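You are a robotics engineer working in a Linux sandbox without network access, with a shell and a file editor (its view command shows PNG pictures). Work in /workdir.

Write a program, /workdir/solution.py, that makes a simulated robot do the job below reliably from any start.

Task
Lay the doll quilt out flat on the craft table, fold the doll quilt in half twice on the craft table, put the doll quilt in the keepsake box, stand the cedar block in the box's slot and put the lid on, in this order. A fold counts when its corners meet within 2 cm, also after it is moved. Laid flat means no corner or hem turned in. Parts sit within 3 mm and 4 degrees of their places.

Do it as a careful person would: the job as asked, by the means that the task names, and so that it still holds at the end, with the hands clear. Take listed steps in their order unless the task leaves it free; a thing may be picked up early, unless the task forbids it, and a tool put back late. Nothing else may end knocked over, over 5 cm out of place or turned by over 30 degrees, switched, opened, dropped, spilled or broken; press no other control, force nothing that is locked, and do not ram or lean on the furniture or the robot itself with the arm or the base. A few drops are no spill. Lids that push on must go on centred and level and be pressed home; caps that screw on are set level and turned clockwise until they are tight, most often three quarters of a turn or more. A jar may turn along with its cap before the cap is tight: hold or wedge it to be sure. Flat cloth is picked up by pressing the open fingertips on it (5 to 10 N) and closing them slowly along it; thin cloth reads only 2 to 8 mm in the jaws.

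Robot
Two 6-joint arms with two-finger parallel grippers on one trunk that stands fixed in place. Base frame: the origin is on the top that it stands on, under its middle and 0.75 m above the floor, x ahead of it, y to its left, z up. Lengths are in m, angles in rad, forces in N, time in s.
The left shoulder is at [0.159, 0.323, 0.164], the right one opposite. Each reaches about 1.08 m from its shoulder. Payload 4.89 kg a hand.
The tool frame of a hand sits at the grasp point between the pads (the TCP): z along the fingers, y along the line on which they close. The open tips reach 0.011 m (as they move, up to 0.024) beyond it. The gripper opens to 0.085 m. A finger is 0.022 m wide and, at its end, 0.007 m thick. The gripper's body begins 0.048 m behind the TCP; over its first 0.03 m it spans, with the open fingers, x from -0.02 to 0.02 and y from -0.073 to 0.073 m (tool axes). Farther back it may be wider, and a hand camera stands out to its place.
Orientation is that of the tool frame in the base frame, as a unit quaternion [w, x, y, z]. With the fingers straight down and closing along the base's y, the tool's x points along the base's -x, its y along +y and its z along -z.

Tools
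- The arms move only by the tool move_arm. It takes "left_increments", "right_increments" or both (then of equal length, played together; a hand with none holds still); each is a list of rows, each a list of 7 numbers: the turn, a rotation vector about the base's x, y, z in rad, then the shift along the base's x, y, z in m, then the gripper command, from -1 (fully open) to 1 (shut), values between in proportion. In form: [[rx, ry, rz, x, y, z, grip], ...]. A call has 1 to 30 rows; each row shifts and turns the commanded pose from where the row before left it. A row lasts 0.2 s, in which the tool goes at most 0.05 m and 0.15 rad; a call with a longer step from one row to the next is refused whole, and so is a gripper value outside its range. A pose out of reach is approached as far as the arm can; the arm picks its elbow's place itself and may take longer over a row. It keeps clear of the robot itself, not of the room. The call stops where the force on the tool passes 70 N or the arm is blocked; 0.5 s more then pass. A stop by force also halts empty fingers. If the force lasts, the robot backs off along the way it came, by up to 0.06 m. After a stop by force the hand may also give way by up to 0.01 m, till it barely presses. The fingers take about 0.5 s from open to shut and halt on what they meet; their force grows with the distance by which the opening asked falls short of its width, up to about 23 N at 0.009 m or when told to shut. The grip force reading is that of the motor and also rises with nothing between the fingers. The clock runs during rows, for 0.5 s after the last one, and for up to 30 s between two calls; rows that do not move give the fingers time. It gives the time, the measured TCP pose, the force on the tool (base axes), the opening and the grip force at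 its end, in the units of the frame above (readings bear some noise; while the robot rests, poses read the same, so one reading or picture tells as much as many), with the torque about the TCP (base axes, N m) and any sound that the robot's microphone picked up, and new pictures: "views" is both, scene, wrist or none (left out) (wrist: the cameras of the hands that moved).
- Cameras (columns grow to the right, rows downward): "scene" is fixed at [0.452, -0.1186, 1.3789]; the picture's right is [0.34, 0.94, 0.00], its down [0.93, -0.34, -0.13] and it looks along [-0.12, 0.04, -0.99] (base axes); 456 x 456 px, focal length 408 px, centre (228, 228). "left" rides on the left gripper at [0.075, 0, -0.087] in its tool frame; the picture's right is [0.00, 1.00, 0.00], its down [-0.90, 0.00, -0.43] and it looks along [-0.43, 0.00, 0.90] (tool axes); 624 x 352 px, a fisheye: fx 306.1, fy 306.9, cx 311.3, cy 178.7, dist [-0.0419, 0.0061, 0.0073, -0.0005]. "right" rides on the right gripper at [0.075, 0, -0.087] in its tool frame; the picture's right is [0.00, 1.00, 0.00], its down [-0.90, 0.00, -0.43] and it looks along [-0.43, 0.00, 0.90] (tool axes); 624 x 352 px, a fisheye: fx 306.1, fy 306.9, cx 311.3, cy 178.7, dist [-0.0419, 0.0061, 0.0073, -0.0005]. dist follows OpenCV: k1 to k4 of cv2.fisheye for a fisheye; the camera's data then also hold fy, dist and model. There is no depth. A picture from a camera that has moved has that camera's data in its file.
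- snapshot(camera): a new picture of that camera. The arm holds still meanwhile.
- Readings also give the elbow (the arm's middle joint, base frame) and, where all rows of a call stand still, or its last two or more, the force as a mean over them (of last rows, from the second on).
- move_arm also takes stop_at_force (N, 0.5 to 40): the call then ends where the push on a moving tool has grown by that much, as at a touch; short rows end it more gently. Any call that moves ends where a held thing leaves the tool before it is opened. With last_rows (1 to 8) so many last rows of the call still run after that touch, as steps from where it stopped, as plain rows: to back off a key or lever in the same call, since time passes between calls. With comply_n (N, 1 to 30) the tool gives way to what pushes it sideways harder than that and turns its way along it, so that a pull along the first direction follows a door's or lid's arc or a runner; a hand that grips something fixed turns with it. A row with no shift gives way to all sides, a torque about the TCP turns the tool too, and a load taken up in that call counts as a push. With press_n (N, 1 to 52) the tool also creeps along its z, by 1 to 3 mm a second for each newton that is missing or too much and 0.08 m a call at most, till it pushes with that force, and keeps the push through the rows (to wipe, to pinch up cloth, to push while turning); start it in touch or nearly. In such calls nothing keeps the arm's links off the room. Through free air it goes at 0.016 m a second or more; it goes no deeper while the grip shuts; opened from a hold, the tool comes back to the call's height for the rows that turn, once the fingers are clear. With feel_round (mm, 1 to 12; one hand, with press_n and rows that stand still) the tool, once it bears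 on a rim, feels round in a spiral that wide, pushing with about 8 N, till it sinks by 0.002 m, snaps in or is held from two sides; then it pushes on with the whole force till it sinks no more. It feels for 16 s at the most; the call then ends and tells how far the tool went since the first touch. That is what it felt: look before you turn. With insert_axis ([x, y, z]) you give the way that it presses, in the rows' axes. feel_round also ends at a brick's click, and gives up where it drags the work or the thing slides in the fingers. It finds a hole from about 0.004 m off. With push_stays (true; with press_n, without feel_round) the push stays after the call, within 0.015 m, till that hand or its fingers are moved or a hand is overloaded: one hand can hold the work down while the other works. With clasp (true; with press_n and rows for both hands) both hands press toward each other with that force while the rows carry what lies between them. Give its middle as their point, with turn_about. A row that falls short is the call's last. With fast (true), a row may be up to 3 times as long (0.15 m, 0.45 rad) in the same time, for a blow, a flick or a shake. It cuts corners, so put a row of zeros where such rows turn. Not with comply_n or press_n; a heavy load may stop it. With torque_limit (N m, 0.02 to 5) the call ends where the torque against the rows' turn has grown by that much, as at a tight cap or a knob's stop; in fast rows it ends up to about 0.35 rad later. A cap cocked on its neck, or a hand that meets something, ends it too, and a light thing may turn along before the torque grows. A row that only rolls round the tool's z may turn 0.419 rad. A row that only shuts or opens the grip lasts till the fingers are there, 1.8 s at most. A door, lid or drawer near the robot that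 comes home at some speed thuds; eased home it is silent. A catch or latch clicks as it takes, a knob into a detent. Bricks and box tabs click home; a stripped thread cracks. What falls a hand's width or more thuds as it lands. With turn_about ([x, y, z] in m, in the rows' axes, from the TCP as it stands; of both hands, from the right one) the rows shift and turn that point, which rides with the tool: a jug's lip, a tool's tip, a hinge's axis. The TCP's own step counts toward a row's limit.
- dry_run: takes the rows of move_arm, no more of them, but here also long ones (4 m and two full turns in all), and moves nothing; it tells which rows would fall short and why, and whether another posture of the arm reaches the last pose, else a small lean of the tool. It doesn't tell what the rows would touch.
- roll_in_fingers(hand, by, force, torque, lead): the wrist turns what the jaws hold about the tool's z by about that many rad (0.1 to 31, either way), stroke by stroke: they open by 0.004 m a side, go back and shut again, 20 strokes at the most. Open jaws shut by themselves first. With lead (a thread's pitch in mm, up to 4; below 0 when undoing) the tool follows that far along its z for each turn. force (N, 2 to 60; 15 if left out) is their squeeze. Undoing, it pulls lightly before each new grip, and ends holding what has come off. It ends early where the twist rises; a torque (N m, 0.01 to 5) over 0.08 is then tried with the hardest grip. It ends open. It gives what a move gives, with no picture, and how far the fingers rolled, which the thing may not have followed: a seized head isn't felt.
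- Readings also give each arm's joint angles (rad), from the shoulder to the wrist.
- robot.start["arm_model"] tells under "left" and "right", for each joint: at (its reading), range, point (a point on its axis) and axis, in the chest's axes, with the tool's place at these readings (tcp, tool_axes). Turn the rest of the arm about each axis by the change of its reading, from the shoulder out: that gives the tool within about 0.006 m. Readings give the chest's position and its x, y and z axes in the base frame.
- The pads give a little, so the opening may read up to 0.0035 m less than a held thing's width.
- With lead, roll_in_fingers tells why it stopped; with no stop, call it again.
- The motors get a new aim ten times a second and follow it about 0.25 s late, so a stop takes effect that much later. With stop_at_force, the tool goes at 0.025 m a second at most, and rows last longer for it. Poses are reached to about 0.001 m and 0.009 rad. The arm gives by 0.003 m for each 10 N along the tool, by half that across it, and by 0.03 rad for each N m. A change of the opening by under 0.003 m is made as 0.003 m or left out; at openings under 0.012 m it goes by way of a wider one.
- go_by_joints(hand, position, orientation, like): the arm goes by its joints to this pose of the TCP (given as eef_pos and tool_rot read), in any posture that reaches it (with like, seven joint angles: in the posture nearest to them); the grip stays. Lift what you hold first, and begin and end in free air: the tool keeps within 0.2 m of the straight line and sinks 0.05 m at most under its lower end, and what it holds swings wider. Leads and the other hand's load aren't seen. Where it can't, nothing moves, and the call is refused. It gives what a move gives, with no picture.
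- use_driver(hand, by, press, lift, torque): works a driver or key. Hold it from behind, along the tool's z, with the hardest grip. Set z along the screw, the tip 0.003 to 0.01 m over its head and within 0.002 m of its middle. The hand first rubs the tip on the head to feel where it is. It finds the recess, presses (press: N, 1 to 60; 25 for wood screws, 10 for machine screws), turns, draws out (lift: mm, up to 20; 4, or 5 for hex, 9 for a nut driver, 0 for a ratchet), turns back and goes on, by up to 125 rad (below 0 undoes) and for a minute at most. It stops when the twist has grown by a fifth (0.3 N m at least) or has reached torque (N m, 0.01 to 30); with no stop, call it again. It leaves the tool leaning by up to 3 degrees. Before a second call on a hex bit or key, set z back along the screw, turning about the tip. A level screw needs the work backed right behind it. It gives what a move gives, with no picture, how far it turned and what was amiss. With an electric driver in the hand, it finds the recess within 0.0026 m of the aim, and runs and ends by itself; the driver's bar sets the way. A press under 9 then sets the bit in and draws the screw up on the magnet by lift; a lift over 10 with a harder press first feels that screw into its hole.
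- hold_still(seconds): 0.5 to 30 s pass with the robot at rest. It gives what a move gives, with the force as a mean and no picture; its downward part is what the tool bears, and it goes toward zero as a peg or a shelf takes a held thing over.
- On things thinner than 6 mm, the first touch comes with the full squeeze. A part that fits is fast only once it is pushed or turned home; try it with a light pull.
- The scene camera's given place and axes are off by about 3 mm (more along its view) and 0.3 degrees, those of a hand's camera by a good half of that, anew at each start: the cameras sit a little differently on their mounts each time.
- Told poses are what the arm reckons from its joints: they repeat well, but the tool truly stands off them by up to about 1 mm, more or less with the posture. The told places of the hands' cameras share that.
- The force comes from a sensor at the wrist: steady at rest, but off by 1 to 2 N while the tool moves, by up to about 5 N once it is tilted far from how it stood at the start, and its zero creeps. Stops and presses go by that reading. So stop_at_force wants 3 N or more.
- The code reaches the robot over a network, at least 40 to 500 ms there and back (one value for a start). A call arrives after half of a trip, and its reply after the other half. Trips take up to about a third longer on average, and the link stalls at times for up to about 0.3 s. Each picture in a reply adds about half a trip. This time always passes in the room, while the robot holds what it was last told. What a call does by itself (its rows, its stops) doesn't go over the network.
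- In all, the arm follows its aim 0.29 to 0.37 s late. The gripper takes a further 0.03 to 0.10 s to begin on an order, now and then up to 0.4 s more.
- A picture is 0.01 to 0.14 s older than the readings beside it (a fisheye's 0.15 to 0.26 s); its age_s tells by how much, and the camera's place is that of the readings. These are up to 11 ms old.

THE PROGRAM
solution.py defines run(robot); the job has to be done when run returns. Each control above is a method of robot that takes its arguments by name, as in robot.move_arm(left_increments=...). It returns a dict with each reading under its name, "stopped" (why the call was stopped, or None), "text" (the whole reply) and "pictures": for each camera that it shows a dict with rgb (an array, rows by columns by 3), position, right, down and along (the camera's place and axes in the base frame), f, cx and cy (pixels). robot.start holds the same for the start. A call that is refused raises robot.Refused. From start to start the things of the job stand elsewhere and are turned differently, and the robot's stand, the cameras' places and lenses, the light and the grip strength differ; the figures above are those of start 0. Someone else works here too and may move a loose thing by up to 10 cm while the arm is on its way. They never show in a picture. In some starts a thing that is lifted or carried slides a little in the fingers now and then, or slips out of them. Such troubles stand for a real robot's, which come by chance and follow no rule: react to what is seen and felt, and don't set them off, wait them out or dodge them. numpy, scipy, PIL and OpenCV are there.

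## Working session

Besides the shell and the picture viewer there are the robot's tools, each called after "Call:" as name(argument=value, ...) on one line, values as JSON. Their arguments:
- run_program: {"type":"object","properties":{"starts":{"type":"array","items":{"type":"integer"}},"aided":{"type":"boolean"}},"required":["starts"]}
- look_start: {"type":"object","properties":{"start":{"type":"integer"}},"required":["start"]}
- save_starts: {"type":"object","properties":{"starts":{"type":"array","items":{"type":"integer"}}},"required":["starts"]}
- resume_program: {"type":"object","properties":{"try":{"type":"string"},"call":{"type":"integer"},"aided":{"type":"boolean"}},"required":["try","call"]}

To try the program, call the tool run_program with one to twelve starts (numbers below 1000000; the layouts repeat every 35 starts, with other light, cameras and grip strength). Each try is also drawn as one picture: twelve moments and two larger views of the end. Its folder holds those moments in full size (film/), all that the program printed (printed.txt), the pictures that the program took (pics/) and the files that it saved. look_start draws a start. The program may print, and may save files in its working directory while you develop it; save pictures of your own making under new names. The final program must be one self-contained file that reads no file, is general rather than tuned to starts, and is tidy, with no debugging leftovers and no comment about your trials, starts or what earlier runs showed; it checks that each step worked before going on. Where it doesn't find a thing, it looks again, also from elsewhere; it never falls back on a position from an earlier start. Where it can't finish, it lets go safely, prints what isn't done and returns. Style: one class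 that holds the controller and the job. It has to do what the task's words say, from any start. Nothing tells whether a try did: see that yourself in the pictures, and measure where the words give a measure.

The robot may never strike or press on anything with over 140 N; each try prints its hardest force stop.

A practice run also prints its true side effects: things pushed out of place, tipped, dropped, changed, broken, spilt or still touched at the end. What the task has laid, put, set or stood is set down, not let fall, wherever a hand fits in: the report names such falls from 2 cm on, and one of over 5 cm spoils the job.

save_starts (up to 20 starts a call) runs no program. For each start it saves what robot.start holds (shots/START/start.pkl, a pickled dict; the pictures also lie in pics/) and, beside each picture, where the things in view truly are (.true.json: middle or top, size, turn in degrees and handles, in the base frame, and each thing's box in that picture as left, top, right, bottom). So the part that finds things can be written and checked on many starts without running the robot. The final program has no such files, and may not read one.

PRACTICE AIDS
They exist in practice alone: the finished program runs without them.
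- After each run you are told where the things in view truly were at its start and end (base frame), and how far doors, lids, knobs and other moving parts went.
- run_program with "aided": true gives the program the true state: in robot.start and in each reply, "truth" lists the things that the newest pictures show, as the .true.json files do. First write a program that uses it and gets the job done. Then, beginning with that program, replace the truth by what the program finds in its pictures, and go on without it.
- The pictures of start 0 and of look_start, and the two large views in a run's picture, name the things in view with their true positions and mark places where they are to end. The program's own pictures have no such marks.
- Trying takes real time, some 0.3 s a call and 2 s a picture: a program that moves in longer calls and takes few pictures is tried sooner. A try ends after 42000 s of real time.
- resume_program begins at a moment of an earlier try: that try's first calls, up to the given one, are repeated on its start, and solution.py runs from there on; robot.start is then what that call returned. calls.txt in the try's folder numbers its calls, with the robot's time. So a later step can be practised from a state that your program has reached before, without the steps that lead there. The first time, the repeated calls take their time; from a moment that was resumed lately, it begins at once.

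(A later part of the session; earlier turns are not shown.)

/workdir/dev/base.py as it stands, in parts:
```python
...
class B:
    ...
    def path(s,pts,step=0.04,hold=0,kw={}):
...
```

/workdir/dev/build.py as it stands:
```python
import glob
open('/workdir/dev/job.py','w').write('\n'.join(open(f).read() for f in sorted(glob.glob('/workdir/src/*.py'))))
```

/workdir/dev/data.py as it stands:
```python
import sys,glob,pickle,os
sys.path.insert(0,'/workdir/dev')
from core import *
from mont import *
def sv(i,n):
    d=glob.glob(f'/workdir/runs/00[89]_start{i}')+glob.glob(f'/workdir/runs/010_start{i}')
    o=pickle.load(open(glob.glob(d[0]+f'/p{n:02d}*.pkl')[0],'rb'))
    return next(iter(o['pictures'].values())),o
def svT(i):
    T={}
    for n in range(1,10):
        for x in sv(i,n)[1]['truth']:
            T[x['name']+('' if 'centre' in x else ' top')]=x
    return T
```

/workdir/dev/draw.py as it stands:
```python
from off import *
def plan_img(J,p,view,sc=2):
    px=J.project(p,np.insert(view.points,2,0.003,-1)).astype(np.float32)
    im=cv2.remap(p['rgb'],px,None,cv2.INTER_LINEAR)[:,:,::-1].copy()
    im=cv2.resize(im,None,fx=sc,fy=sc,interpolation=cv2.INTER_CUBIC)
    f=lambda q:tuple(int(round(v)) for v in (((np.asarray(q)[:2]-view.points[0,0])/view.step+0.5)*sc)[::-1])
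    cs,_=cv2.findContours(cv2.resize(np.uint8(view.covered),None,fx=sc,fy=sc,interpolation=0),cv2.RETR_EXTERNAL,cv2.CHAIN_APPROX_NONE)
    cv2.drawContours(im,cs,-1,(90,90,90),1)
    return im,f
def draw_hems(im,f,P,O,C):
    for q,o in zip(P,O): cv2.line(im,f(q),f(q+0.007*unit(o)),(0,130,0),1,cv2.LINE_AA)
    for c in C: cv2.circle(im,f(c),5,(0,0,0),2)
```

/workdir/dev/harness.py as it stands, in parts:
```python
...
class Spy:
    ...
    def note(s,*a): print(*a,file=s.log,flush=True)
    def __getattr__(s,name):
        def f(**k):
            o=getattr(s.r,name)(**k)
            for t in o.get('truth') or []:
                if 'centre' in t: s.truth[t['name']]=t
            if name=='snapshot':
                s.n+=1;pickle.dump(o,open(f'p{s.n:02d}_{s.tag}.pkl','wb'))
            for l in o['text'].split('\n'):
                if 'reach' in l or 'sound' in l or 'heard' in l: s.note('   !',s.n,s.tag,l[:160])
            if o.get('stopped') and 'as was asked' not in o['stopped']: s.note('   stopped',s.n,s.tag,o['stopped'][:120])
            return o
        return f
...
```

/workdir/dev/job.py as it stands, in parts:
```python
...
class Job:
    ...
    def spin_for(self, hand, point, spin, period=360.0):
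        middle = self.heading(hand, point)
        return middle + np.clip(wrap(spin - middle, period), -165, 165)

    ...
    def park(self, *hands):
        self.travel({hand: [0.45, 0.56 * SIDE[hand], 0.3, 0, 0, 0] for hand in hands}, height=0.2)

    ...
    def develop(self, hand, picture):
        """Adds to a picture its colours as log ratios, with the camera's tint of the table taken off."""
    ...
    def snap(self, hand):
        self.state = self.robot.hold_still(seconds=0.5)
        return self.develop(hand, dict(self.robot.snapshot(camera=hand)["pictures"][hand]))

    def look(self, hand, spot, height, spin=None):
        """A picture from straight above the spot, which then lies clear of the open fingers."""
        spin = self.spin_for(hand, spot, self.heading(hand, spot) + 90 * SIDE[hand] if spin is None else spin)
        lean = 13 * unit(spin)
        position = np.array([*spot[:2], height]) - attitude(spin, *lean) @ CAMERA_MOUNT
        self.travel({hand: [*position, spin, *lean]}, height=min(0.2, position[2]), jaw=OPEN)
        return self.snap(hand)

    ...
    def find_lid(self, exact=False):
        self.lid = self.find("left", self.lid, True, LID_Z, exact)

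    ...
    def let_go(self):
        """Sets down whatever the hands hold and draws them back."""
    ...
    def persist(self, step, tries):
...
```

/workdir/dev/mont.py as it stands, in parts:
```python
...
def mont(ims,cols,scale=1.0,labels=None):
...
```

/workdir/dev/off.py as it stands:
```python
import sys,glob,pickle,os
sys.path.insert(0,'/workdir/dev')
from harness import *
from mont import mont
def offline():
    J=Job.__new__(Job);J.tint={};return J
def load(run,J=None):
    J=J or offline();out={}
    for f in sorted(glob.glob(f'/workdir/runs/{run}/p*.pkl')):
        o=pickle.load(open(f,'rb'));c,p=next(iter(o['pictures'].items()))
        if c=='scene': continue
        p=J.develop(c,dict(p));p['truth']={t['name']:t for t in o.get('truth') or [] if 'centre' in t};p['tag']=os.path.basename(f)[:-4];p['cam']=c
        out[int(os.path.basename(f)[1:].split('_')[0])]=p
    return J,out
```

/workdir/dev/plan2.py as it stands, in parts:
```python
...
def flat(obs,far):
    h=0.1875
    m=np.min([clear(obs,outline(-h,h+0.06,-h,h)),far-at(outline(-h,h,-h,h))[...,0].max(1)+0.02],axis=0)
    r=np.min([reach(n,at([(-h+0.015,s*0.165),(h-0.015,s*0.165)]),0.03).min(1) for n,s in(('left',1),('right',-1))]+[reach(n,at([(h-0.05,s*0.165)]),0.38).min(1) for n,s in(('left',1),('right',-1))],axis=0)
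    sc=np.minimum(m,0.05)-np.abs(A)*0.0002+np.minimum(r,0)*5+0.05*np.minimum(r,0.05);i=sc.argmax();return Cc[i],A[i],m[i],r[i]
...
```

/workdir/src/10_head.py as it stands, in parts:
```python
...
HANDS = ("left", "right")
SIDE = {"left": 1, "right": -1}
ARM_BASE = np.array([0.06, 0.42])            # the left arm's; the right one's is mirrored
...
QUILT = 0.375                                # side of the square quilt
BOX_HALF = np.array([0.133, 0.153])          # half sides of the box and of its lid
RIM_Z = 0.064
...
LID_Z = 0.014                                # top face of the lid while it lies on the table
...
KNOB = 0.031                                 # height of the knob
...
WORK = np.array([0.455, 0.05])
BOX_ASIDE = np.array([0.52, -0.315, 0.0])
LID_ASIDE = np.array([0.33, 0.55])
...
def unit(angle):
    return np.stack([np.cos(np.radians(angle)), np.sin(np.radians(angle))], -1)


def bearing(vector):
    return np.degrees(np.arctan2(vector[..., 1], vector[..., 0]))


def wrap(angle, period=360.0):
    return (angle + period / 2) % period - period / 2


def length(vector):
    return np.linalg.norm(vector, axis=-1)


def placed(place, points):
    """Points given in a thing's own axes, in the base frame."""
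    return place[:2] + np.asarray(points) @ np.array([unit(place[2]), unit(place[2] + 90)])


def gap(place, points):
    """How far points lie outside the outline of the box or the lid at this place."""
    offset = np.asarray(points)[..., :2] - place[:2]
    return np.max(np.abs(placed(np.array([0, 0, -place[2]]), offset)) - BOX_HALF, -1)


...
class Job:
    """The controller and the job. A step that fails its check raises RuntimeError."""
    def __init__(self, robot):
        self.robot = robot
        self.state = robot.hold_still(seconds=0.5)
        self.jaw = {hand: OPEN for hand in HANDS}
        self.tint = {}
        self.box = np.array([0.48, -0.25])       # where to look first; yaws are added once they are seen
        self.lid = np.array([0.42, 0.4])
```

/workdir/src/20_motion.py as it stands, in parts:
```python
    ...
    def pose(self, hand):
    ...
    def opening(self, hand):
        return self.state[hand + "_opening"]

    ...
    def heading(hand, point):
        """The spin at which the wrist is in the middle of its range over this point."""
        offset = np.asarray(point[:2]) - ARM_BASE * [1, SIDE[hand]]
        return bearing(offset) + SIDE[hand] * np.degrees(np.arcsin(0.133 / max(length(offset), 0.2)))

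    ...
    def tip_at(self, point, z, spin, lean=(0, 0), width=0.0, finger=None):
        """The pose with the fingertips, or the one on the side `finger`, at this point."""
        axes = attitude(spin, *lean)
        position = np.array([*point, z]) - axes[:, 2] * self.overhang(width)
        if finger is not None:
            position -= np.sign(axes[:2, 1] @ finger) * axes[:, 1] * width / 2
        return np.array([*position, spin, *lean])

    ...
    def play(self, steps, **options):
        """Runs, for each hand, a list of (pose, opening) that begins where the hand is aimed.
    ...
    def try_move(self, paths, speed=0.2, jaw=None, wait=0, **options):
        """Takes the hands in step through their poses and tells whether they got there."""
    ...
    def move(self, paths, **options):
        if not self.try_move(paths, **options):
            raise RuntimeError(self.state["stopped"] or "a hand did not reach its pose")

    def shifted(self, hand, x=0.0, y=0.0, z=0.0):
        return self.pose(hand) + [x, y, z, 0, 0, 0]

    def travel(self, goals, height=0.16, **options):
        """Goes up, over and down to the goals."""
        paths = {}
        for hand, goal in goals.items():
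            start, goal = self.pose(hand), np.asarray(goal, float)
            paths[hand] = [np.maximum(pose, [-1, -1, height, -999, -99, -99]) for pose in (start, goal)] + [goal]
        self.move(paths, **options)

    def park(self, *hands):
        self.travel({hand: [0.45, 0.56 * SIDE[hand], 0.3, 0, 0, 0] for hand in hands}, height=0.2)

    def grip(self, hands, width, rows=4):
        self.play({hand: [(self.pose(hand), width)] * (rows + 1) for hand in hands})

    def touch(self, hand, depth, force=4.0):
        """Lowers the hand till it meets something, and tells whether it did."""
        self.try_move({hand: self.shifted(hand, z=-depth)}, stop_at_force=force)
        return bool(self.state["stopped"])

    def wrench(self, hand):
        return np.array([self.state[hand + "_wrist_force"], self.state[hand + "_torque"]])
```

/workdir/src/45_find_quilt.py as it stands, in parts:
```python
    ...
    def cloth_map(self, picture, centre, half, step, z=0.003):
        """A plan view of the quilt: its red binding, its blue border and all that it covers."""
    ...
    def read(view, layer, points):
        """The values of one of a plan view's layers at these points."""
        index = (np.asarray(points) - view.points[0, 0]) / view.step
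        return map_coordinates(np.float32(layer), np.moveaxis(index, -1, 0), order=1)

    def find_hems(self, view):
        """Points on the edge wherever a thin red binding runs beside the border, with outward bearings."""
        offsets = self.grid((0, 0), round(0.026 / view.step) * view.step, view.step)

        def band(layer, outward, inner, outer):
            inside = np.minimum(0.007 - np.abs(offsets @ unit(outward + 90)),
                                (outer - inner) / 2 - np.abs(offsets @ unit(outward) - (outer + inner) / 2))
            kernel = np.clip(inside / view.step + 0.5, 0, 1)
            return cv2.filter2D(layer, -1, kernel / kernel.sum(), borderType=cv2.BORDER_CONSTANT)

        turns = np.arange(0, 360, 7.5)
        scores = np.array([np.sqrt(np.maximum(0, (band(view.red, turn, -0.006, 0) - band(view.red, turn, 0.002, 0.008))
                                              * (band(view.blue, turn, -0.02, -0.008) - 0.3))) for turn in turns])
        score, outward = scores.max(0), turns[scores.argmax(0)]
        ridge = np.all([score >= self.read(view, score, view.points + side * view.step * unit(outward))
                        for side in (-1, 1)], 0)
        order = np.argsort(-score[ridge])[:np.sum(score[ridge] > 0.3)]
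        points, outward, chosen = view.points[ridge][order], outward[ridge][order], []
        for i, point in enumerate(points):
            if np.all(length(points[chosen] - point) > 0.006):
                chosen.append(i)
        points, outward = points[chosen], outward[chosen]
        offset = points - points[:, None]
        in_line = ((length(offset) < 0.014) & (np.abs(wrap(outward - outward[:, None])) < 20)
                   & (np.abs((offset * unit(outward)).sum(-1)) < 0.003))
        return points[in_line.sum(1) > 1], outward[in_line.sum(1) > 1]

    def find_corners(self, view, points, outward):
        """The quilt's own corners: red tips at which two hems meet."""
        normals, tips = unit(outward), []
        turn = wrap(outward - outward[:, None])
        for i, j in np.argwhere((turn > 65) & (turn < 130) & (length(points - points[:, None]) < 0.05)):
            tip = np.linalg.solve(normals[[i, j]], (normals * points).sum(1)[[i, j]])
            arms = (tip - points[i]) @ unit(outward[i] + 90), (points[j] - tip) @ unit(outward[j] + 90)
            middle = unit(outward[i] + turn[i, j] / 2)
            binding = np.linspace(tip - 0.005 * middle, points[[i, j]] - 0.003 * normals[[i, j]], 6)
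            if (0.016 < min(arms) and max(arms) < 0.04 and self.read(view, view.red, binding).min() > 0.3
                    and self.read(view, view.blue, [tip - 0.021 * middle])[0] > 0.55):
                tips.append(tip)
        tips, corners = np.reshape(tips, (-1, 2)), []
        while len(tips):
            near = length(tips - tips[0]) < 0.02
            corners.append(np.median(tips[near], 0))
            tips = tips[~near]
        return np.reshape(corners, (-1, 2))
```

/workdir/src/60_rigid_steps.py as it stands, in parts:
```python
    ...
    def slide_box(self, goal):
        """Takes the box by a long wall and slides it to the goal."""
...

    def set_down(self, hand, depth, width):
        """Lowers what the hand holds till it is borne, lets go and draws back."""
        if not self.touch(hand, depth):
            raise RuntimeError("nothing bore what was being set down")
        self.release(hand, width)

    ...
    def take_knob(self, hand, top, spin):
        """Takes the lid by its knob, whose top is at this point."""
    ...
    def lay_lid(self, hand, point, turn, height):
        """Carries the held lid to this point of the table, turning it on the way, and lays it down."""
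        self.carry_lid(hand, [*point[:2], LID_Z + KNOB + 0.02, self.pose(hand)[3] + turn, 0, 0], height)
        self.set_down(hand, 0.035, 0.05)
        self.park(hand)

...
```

View /workdir/viz/a.png

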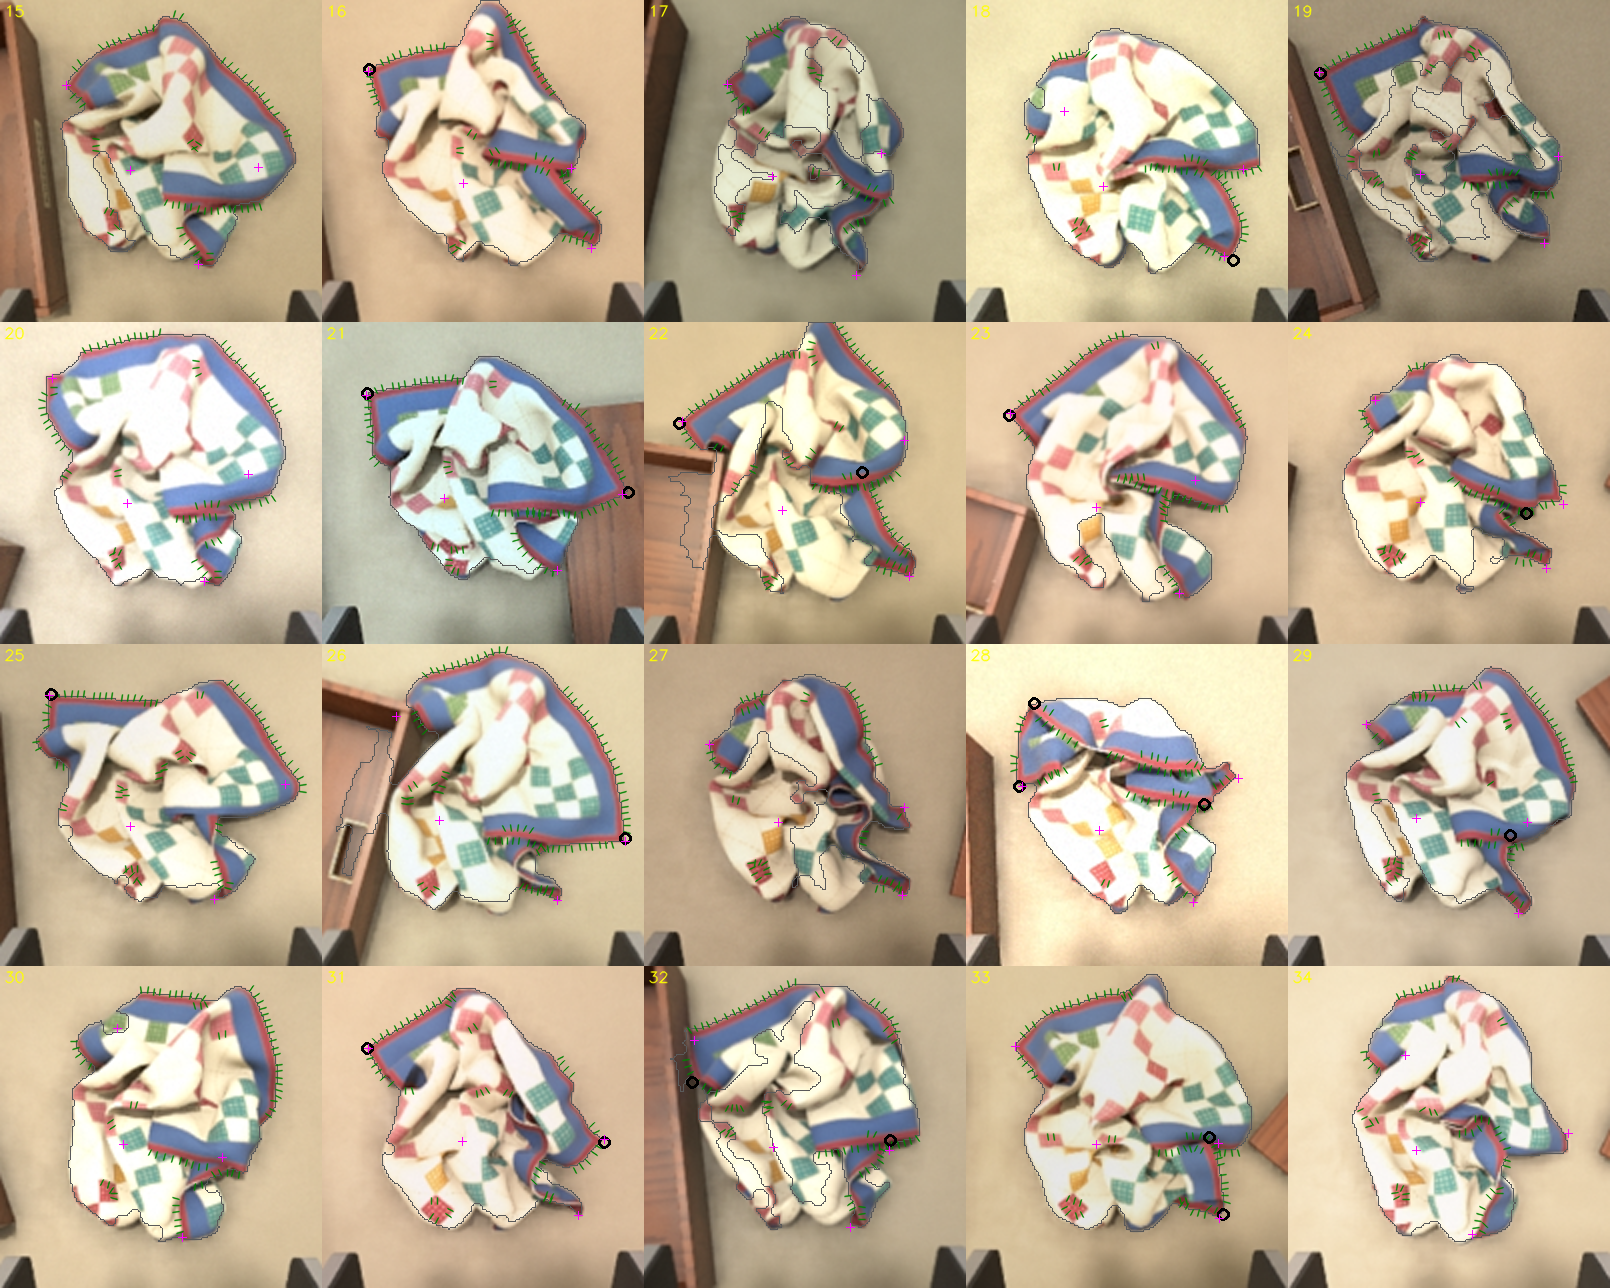

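```bash
cd /workdir && python - <<'E'
s=open('src/45_find_quilt.py').read()
i=s.index("        scores = np.array([np.sqrt");j=s.index("        score, outward = scores.max")
s=s[:i]+'''        binding = np.array([band(view.red, turn, -0.006, 0) - band(view.red, turn, 0.002, 0.008) for turn in turns])
        border = np.array([band(view.blue, turn, -0.02, -0.008) - 0.3 for turn in turns])
        scores = np.sqrt(binding.clip(0) * border.clip(0))
'''+s[j:]
s=s.replace("> 0.3)]\n","> 0.27)]\n")
s+='''
    def see_quilt(self, picture, centre, half, step):
        view = self.cloth_map(picture, centre, half, step)
        view.hem, view.outward = self.find_hems(view)
        view.corners = self.find_corners(view, view.hem, view.outward)
        return view

    def survey(self):
        """The whole quilt, seen from high above it."""
        aim = WORK
        for other in ((0.45, 0.3), (0.45, -0.2), WORK, WORK):
            hand = "left" if aim[1] > -0.03 else "right"
            view = self.see_quilt(self.look(hand, aim, 0.63, 90 * SIDE[hand]), aim, (0.33, 0.25), 0.002)
            seen = view.points[view.covered]
            if len(seen) and np.abs(seen[:, 1] - aim[1]).max() < 0.225:
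                return view
            self.park(hand)
            aim = np.array([WORK[0], (seen[:, 1].min() + seen[:, 1].max()) / 2] if len(seen) else other)
        if not len(seen):
            raise RuntimeError("the quilt was not found")
        return view

    @staticmethod
    def flat_corners(view):
        """The four corners, anticlockwise, if the quilt lies open with all of its hem showing."""
        if len(view.corners) != 4:
            return None
        corners = view.corners[np.argsort(bearing(view.corners - view.corners.mean(0)))]
        for start, end, opposite in zip(corners, np.roll(corners, -1, 0), np.roll(corners, 2, 0)):
            hem = view.hem[np.abs(wrap(view.outward + 90 - bearing(end - start))) < 25]
            line = np.linspace(start, end, 32)[2:-2]
            if (abs(length(end - start) - QUILT) > 0.012 or abs(length(opposite - start) - QUILT * 2 ** 0.5) > 0.02
                    or np.min(length(line[:, None] - hem), 1, initial=1).max() > 0.013):
                return None
        return corners

    def hem_quality(self, view):
        """For each hem point, how good a hold it is: room for a finger, bare table beyond, a corner beside."""
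        offset = view.hem - view.hem[:, None]
        along = (offset * unit(view.outward + 90)[:, None]).sum(-1)
        along *= (length(offset) < 0.022) & (np.abs(wrap(view.outward - view.outward[:, None])) < 30)
        corner = np.min(length(view.hem[:, None] - view.corners), 1, initial=1)
        room = np.minimum(np.max(along, 1, initial=0), np.max(-along, 1, initial=0)) > 0.005
        heap = cv2.morphologyEx(np.uint8(view.covered), cv2.MORPH_CLOSE, np.ones((9, 9), np.uint8))
        beyond = self.read(view, binary_fill_holes(heap), view.hem + 0.012 * unit(view.outward))
        return (0.04 * (corner < 0.03) - 0.04 * (~room & (corner > 0.03)) - 0.1 * beyond
                - 1.0 * ((corner < 0.019) | (gap(self.box, view.hem) < 0.04)))

    @staticmethod
    def hem_spans(view):
        """For two hem points, the way anticlockwise along one hem from the first to the second, less its doubt."""
        offset = view.hem - view.hem[:, None]
        way, bend = length(offset), np.abs(wrap(view.outward - view.outward[:, None]))
        ahead = unit(view.outward + 90)
        linked = ((np.minimum((offset * ahead).sum(-1), (offset * ahead[:, None]).sum(-1)) > 0.35 * way)
                  & (way < 0.11) & (bend < np.minimum(35 + 1500 * way, 100)))
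        for corner in view.corners:
            off = length(view.hem - corner)
            linked &= off + off[:, None] > 1.6 * way
        doubt = 0.3 * np.maximum(way - 0.02, 0) + 0.0008 * np.maximum(bend - 25, 0)
        plain, doubted = (np.minimum(shortest_path(cost * linked), 9) for cost in (way, way + doubt))
        return np.where(plain < QUILT - 0.02, 2 * plain - doubted, -9)

    @staticmethod
    def reaches(hand, points):
        """Whether the hand can work at these points of the table."""
        own, other = (length(points - ARM_BASE * [1, side * SIDE[hand]]) for side in (1, -1))
        return (own > 0.275) & (own < 0.88) & (other > 0.33) & (length(points) > 0.19)

    def choose_holds(self, view, luck):
        """Where to take the hem, as {hand: (point, outward bearing, spin)}, and which way to lay the quilt.

        Two points far apart on one hem are best. `luck` blurs the choice, so that it does not repeat.
        """
        quality = self.hem_quality(view) + luck * self.random.normal(size=len(view.hem))
        usable = {hand: quality - ~self.reaches(hand, view.hem) for hand in HANDS}
        spans, offset = self.hem_spans(view), view.hem[:, None] - view.hem
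        swing = np.abs(wrap(bearing(offset) - 90))
        options = []
        for toward, span in ((-1, spans), (1, spans.T - 0.02)):
            score = (span + usable["left"][:, None] + usable["right"] - 0.0003 * swing
                     - (swing > 105) - (length(offset) < 0.15))
            if score.size and score.max() > 0.06:
                options.append((score.max(), toward, dict(zip(HANDS, np.unravel_index(score.argmax(), score.shape)))))
        for hand in HANDS:
            score = usable[hand] + 0.05 * SIDE[hand] * view.hem[:, 1]
            if score.size and score.max() > -0.5:
                toward = -1 if abs(wrap(view.outward[score.argmax()])) > 80 else 1
                options.append((score.max() - 0.1, toward, {hand: score.argmax()}))
        _, toward, chosen = max(options, key=lambda option: option[0], default=(0, -1, {}))
        return {hand: (view.hem[i], view.outward[i],
                       self.spin_for(hand, view.hem[i], view.outward[i] - 90 * toward * SIDE[hand]))
                for hand, i in chosen.items()}, toward
'''
open('src/45_find_quilt.py','w').write(s)
s=open('src/10_head.py').read()
s=s.replace("        self.tint = {}\n","        self.tint = {}\n        self.random = np.random.default_rng(0)\n")
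open('src/10_head.py','w').write(s)
E
sed -i 's/J.tint={};return J/J.tint={};J.random=np.random.default_rng(0);J.box=BOX_ASIDE;return J/' dev/off.py
cat >> dev/draw.py <<'E'
def draw_holds(im,f,holds,toward):
    for h,(q,o,s) in holds.items():
        cv2.circle(im,f(q),7,(255,0,0) if h=='left' else (0,0,255),2)
    cv2.putText(im,str(toward),(4,34),0,0.5,(0,0,0),1)
E
python dev/build.py
cat > /tmp/v.py <<'E'
import sys;sys.path.insert(0,'/workdir/dev')
from draw import *
from data import sv
ims=[];ids=range(int(sys.argv[1]),int(sys.argv[2]))
for i in ids:
    J=offline()
    J.develop('left',dict(sv(i,2)[0]))
    p,o=sv(i,7);q=[t for t in o['truth'] if t['name']=='doll quilt'][0]
    p=J.develop('left',dict(p));t=time.time()
    v=J.see_quilt(p,q['centre'],0.16,0.002);H=J.choose_holds(v,0);t=time.time()-t
    im,f=plan_img(J,p,v,1.4);draw_hems(im,f,v.hem,v.outward,v.corners);draw_holds(im,f,*H)
    for c in q['own_corners']: cv2.drawMarker(im,f(c),(255,0,255),cv2.MARKER_CROSS,8)
    ims.append(im)
print(t)
cv2.imwrite('viz/a.png',mont(ims,7,1,list(ids)))
E
python /tmp/v.py 0 35
```

```text
0.1595602035522461
```

View /workdir/viz/a.png

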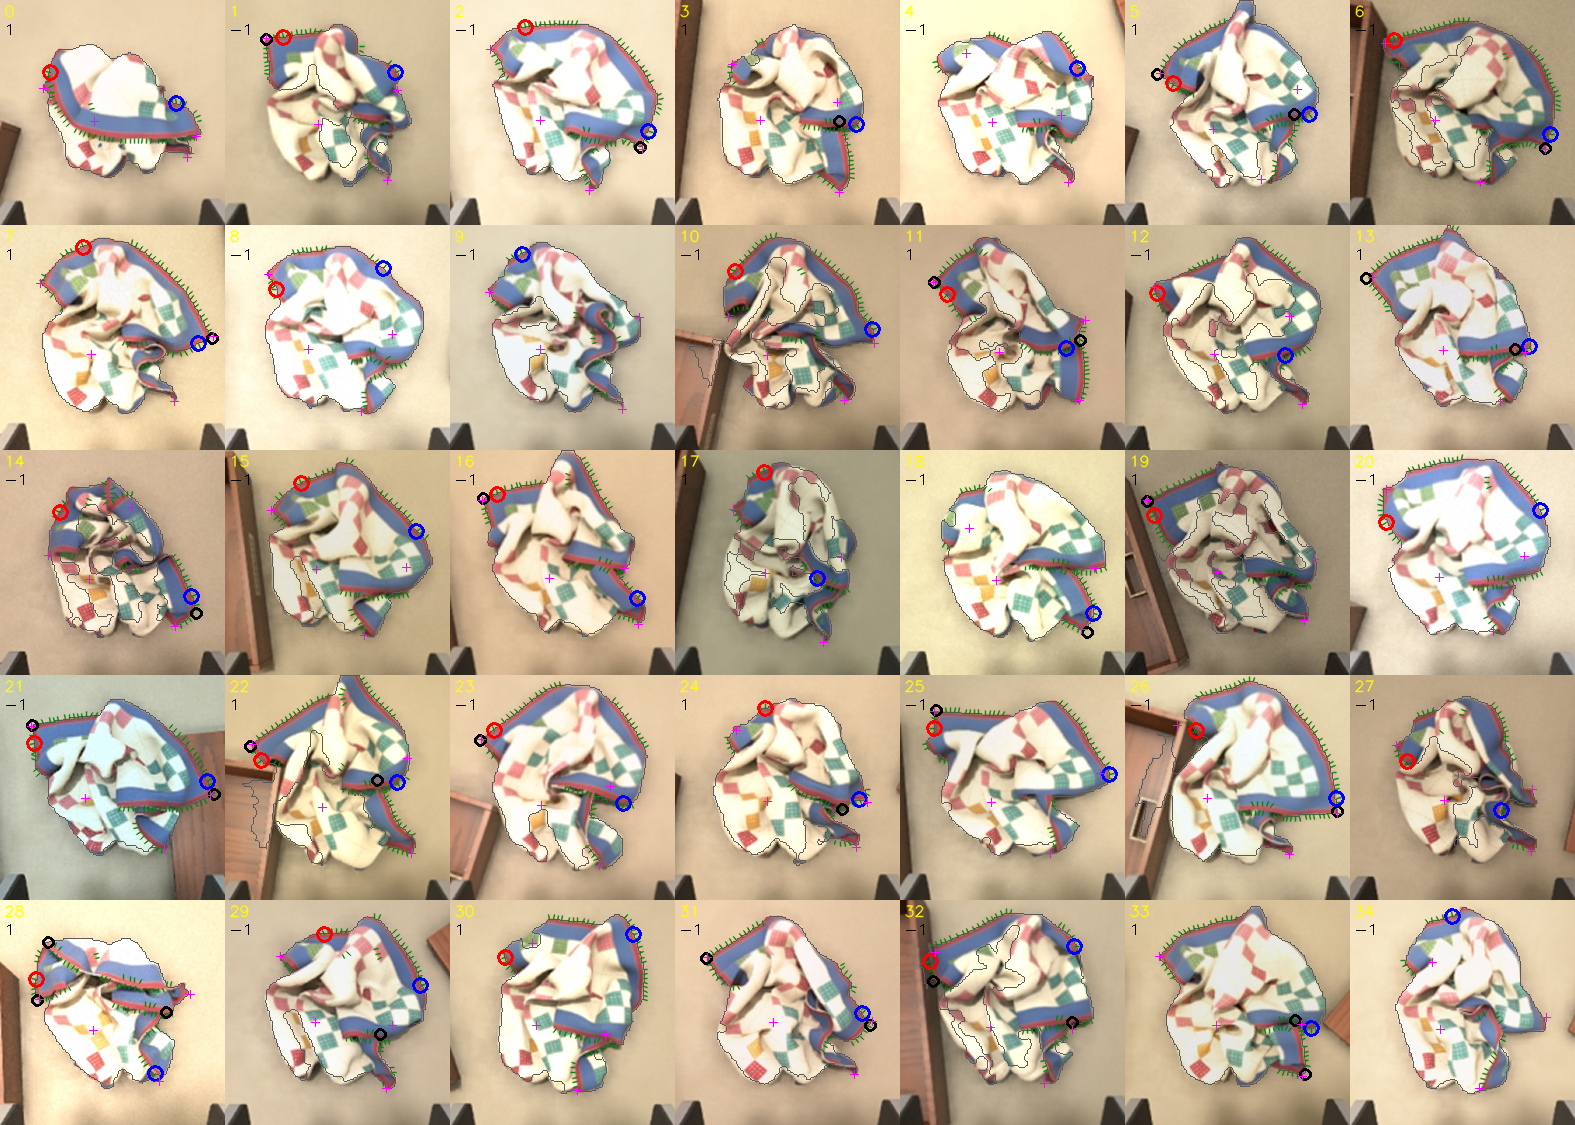

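```bash
cd /workdir && python - <<'E'
s=open('src/45_find_quilt.py').read()
s=s.replace("""                    and self.read(view, view.blue, [tip - 0.021 * middle])[0] > 0.55):
""","""                    and self.read(view, view.red, tip + 0.45 * (tip - binding[-1])).max() < 0.3
                    and self.read(view, view.blue, [tip - 0.021 * middle])[0] > 0.55):
""")
s=s.replace("tip + 0.45 * (tip - binding[-1])","binding[-1] + 1.5 * (tip - points[[i, j]])")
s=s.replace("""                  & (way < 0.11) & (bend < np.minimum(35 + 1500 * way, 100)))
        for corner in view.corners:
            off = length(view.hem - corner)
            linked &= off + off[:, None] > 1.6 * way
        doubt = 0.3 * np.maximum(way - 0.02, 0) + 0.0008 * np.maximum(bend - 25, 0)
""","""                  & (way < 0.1) & (bend < np.minimum(25 + 1000 * way, 85)))
        for corner in view.corners:
            along, across = ((unit(view.outward + turn) * (corner - view.hem)).sum(1) for turn in (90, 0))
            along *= np.abs(across) < 0.004 + 0.2 * np.abs(along)
            linked &= ~((along[:, None] > 0) & (way > along[:, None]) | (along < 0) & (way > -along))
        doubt = 0.5 * np.maximum(way - 0.02, 0) + 0.001 * np.maximum(bend - 25, 0)
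""")
s=s.replace("""        return np.where(plain < QUILT - 0.02, 2 * plain - doubted, -9)
""","""        askew = np.maximum(*(np.abs(wrap(bearing(offset) - 90 - turn)) for turn in (view.outward, view.outward[:, None])))
        return np.where(plain < QUILT - 0.02, 2 * plain - doubted - 0.004 * np.maximum(askew - 55, 0), -9)
""")
s=s.replace("score.max() > 0.06:","score.max() > 0.08:")
open('src/45_find_quilt.py','w').write(s)
E
python dev/build.py; python /tmp/v.py 0 35
```

```text
0.15513920783996582
```

View /workdir/viz/a.png

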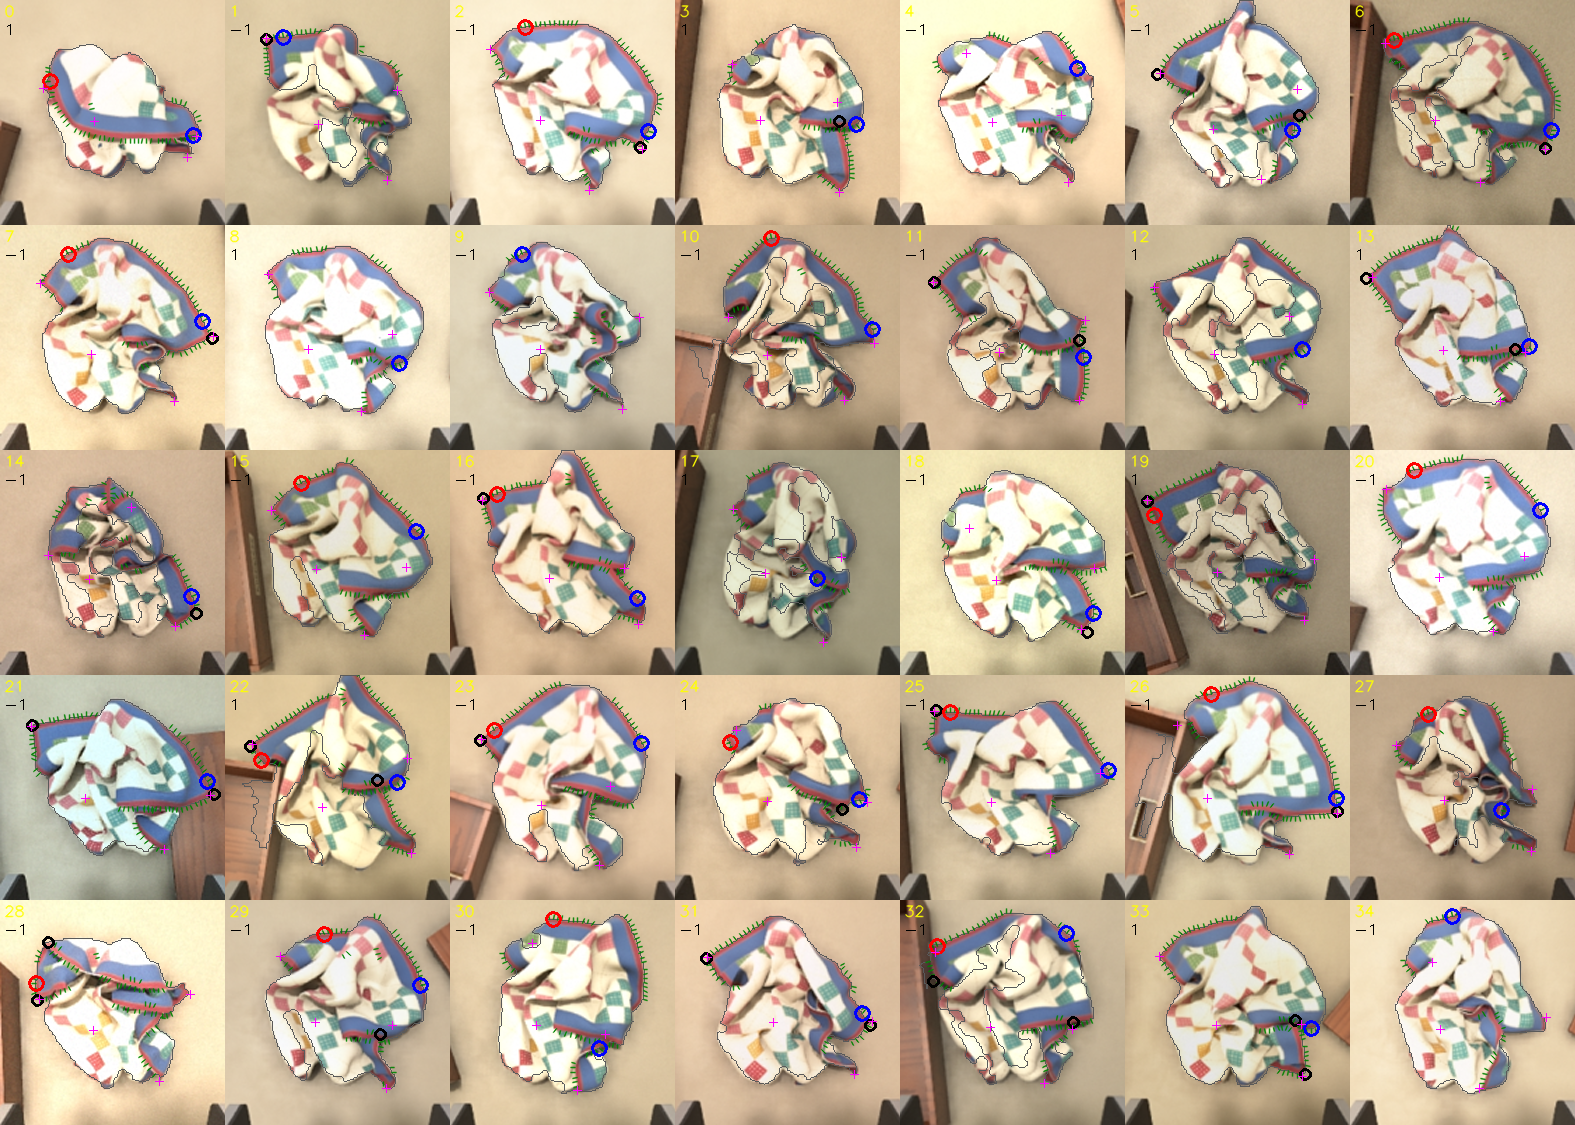

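```bash
cd /workdir && python - <<'E'
s=open('src/45_find_quilt.py').read()
i=s.index('    def hem_quality');j=s.index('    @staticmethod\n    def hem_spans')
s=s[:i]+'''    def hem_quality(self, view):
        """For each hem point, how good a hold it is: it sticks out, with room for a finger and bare table beyond."""
        offset = view.hem - view.hem[:, None]
        along = (offset * unit(view.outward + 90)[:, None]).sum(-1)
        along *= (length(offset) < 0.022) & (np.abs(wrap(view.outward - view.outward[:, None])) < 30)
        corner = np.min(length(view.hem[:, None] - view.corners), 1, initial=1)
        room = np.minimum(np.max(along, 1, initial=0), np.max(-along, 1, initial=0)) > 0.005
        heap = binary_fill_holes(cv2.morphologyEx(np.uint8(view.covered), cv2.MORPH_CLOSE, np.ones((9, 9), np.uint8)))
        around = self.read(view, cv2.GaussianBlur(np.float32(heap), (0, 0), 0.03 / view.step), view.hem)
        beyond = self.read(view, heap, view.hem + 0.012 * unit(view.outward))
        return (0.25 * (0.45 - around) - 0.03 * (~room & (corner > 0.03)) - 0.05 * beyond
                - 1.0 * ((corner < 0.019) | (gap(self.box, view.hem) < 0.04)))

'''+s[j:]
s=s.replace("score = usable[hand] + 0.05 * SIDE[hand] * view.hem[:, 1]","score = usable[hand] + 0.005 * np.sign(SIDE[hand] * (view.hem[:, 1] - WORK[1]))")
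s+='''
    def confirm_hem(self, hand, point, outward):
        """The hem point and its outward bearing, seen anew by the hand that hovers over it."""
        view = self.see_quilt(self.snap(hand), point, 0.06, 0.001)
        for corner in view.corners:
            if length(corner - point) < 0.035:
                point = corner + CORNER_HOLD * unit(bearing(point - corner))
        off = length(view.hem - point) + (np.abs(wrap(view.outward - outward)) > 35)
        if np.min(off, initial=1) > 0.02:
            raise RuntimeError("the hem is not where it was seen")
        near = off < off.min() + 0.008
        outward = bearing(unit(view.outward[near]).mean(0))
        return point + unit(outward) * np.median((view.hem[near] - point) @ unit(outward)), outward
'''
open('src/45_find_quilt.py','w').write(s)
s=open('src/10_head.py').read()
s=s.replace("BOX_HALF = np","CORNER_HOLD = 0.022                          # how far from a corner the hem is taken\nBOX_HALF = np",1)
open('src/10_head.py','w').write(s)
E
cat > src/50_quilt_steps.py <<'E'
    # ------------------------------------------------------------------ handling the quilt

    def has_cloth(self, hand):
        return self.jaw[hand] == 0 and self.opening(hand) > 0.001

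    def pinch_edges(self, holds, width=0.034, thickness=0.003):
        """For each {hand: (point on an edge, outward bearing, spin)}, sweeps the edge up between the fingers.

        The inner finger presses the cloth down and stays; the outer one bears on the table and closes.
        """
        level, step_up = {hand: 0.035 for hand in holds}, {hand: thickness for hand in holds}

        def at(hand, opening):
            point, outward, spin = holds[hand]
            out = unit(outward)
            lean = out * np.degrees(np.arcsin(step_up[hand] / (opening + 0.007)))
            return self.tip_at(point - out * (width - 0.004), level[hand] + step_up[hand] / 2, spin, lean, opening, -out)

        def load(hand):
            force, torque = self.wrench(hand) - zero[hand]
            return force[2], np.array([-torque[1], torque[0]]) @ unit(holds[hand][1]) / max(force[2], 3)

        self.move({hand: at(hand, width) for hand in holds}, jaw=width, wait=2)
        zero = {hand: self.wrench(hand) for hand in holds}
        for hand in holds:
            before = self.pose(hand)[2]
            self.touch(hand, 0.045)
            level[hand] += self.pose(hand)[2] - before
        for trial in range(4):
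            loads = {hand: load(hand) for hand in holds}
            if trial and all(abs(force - 10) < 2.5 and abs(lever - 0.005) < 0.008 for force, lever in loads.values()):
                break
            steps = {}
            for hand, (force, lever) in loads.items():
                start = at(hand, width)
                level[hand] -= 0.0003 * (10 - force)
                step_up[hand] -= 0.02 * np.clip(lever - 0.005, -0.03, 0.03) * (trial > 0)
                steps[hand] = [(start, width)] + [(at(hand, width), width)] * 3
            self.play(steps)
        self.robot.note('  edge', {h: np.round([level[h] * 1000, step_up[h] * 1000, load(h)[0], load(h)[1] * 1000], 1).tolist() for h in holds})
        # The arm answers later than the fingers, so its rows lead theirs by one.
        openings = np.linspace(width, 0.013, round((width - 0.013) / 0.004) + 1)
        self.play({hand: [(at(hand, ahead) + [0, 0, 1e-5 * i, 0, 0, 0], opening) for i, (ahead, opening)
                          in enumerate(zip([*openings, 0.013], [width, *openings]))] for hand in holds})
        steps = {}
        for hand in holds:
            start = self.pose(hand)
            eased = start + [*unit(holds[hand][1]) * -0.005, 0.0003 * (load(hand)[0] - 7), 0, 0, 0]
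            steps[hand] = [(start, 0.013)] + [(eased, 0.013)] * 2 + [(eased + [0, 0, 1e-4, 0, 0, 0], 0)] * 3
        self.play(steps)
        self.try_move({hand: self.shifted(hand, z=0.004) * [1, 1, 1, 1, 0, 0] for hand in holds}, wait=1)
        self.robot.note('  pinched', {h: self.opening(h) for h in holds})

    def take_hem(self, holds):
        """Takes the hem at these points, and gives the hands that have got it."""
        self.travel({hand: [*point, 0.11, spin, 0, 0] for hand, (point, _, spin) in holds.items()}, jaw=0.034)
        seen = {}
        for hand, (point, outward, spin) in holds.items():
            self.robot.tag = 'close'
            point, turn = self.confirm_hem(hand, point, outward)
            seen[hand] = point, turn, spin + wrap(turn - spin - 90, 180)
            self.robot.note('  confirmed', hand, (point - holds[hand][0]) * 1000, round(wrap(turn - outward)))
        self.pinch_edges(seen)
        self.try_move({hand: self.shifted(hand, z=0.03) for hand in holds}, speed=0.1)
        return [hand for hand in holds if self.has_cloth(hand)]

    @staticmethod
    def abreast(hands, middle, z, spread, across=90):
        """Upright poses side by side, the left hand at the bearing `across` from the right, cameras outward."""
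        return {hand: np.array([*(middle + SIDE[hand] * spread / 2 * unit(across)), z,
                                across - 180 * (hand == "left"), 0, 0]) for hand in hands}

    def move_through(self, stations, **options):
        self.move({hand: [station[hand] for station in stations] for hand in stations[0]}, **options)

    def stretch(self, widest):
        """Draws the left hand away from the right till the cloth between them is taut; gives their distance."""
        offset = (self.pose("left") - self.pose("right"))[:2]
        away = unit(bearing(offset)) * max(widest - length(offset), 0.001)
        self.try_move({"left": self.shifted("left", *away)}, stop_at_force=3)
        return length((self.pose("left") - self.pose("right"))[:2])

    def slip_off(self, hands, way):
        """Opens a little and sweeps on, which also wipes the held edge flat."""
        self.grip(hands, 0.02, rows=2)
        self.try_move({hand: self.shifted(hand, *0.03 * way, 0.015) for hand in hands}, speed=0.08)
        self.try_move({hand: self.shifted(hand, z=0.1) for hand in hands})

    def spread_out(self, hands, toward):
        """Lifts the quilt till it hangs, and draws it out over the table along x."""
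        spread = 0
        if len(hands) == 2:
            offset = (self.pose("left") - self.pose("right"))[:2]
            middle, spread = (self.pose("left") + self.pose("right"))[:2] / 2, length(offset)
            across = 90 + wrap(bearing(offset) - 90)
            goal = np.array([WORK[0] - 0.08 * toward, WORK[1] + (spread - 0.33) / 4])
            self.move_through([self.abreast(hands, middle + (goal - middle) * t, 0.06 + 0.12 * t, spread,
                                            across + (90 - across) * t) for t in np.linspace(0.2, 1, 5)], speed=0.12)
            spread = self.stretch(QUILT - 0.015)
        self.robot.note('  spread', spread)
        stations = [self.abreast(hands, WORK + [toward * along, 0], z, spread) for along, z in (
            (-0.12, 0.38), (-0.21, 0.42), (-0.205, 0.385), (-0.15, 0.345), (-0.05, 0.27), (0.09, 0.13),
            (0.175, 0.04), (0.205, 0.031))]
        self.move_through(stations, speed=0.12)
        self.slip_off(hands, np.array([toward, 0]))

    def flatten(self):
        """Spreads the quilt out till it lies flat, and gives its corners."""
        for attempt in range(self.dev_rounds):
            self.robot.tag = 'survey'
            view = self.survey()
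            corners = self.flat_corners(view)
            self.robot.note('survey', self.robot.n, self.state['clock'], self.robot.quilt(), 'corners', len(view.corners), 'flat', corners is not None)
            if corners is not None:
                return corners
            holds, toward = self.choose_holds(view, 0.003 * attempt)
            self.robot.keep((holds, toward))
            try:
                self.park(*(hand for hand in HANDS if hand not in holds))
                hands = self.take_hem(holds)
                self.park(*(hand for hand in holds if hand not in hands))
                if hands:
                    self.spread_out(hands, toward)
            except RuntimeError as error:
                print("Spreading the quilt again:", error)
                self.let_go()
            self.park("right")
        raise RuntimeError("the quilt could not be laid flat")
E
python - <<'E'
import re
s=open('/workdir/src/20_motion.py').read()
s=s.replace('''        self.travel({hand: [0.45, 0.56 * SIDE[hand], 0.3, 0, 0, 0] for hand in hands}, height=0.2)
''','''        goals = {hand: np.array([0.45, 0.56 * SIDE[hand], 0.3, 0, 0, 0]) for hand in hands}
        goals = {hand: goal for hand, goal in goals.items() if length((goal - self.pose(hand))[:3]) > 0.01}
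        if goals:
            self.travel(goals, height=0.2)
''')
open('/workdir/src/20_motion.py','w').write(s)
s=open('/workdir/src/60_rigid_steps.py').read()
s=s.replace('''    def set_down(''','''    def make_room(self):
        """Moves the box, and the lid if need be, off the part of the table on which the quilt is spread."""
        self.slide_box(BOX_ASIDE)
        self.park("right")
        self.find_lid()
        if placed(self.lid, BOX_HALF * [(1, 1), (1, -1), (-1, 1), (-1, -1)])[:, 1].min() < WORK[1] + 0.225:
            turn = wrap(-self.lid[2], 90)
            self.take_knob("left", [*self.lid[:2], LID_Z + KNOB], self.heading("left", self.lid))
            self.lay_lid("left", LID_ASIDE, turn, 0.1)
            self.find_lid()

    def set_down(''',1)
open('/workdir/src/60_rigid_steps.py','w').write(s)
s=open('/workdir/dev/harness.py').read()
s=s.replace("    def __getattr__(s,name):","""    def quilt(s):
        q=s.truth.get('doll quilt')
        return q and (q['lies_open'],q['top_z'])
    def keep(s,o): pickle.dump(o,open(f'k{s.n:02d}.pkl','wb'))
    def __getattr__(s,name):""",1)
open('/workdir/dev/harness.py','w').write(s)
E
python dev/build.py
cat > solution.py <<'E'
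import sys;sys.path.insert(0,'/workdir/dev')
from harness import *
@guarded
def run(robot):
    R=Spy(robot);J=Job(R);J.dev_rounds=4
    J.park(*HANDS);J.persist(J.make_room,3)
    try: J.flatten()
    except RuntimeError:
        R.tag='survey';v=J.survey();R.note('survey',R.n,R.quilt(),J.flat_corners(v) is not None)
E
```

```text
(no output)
```

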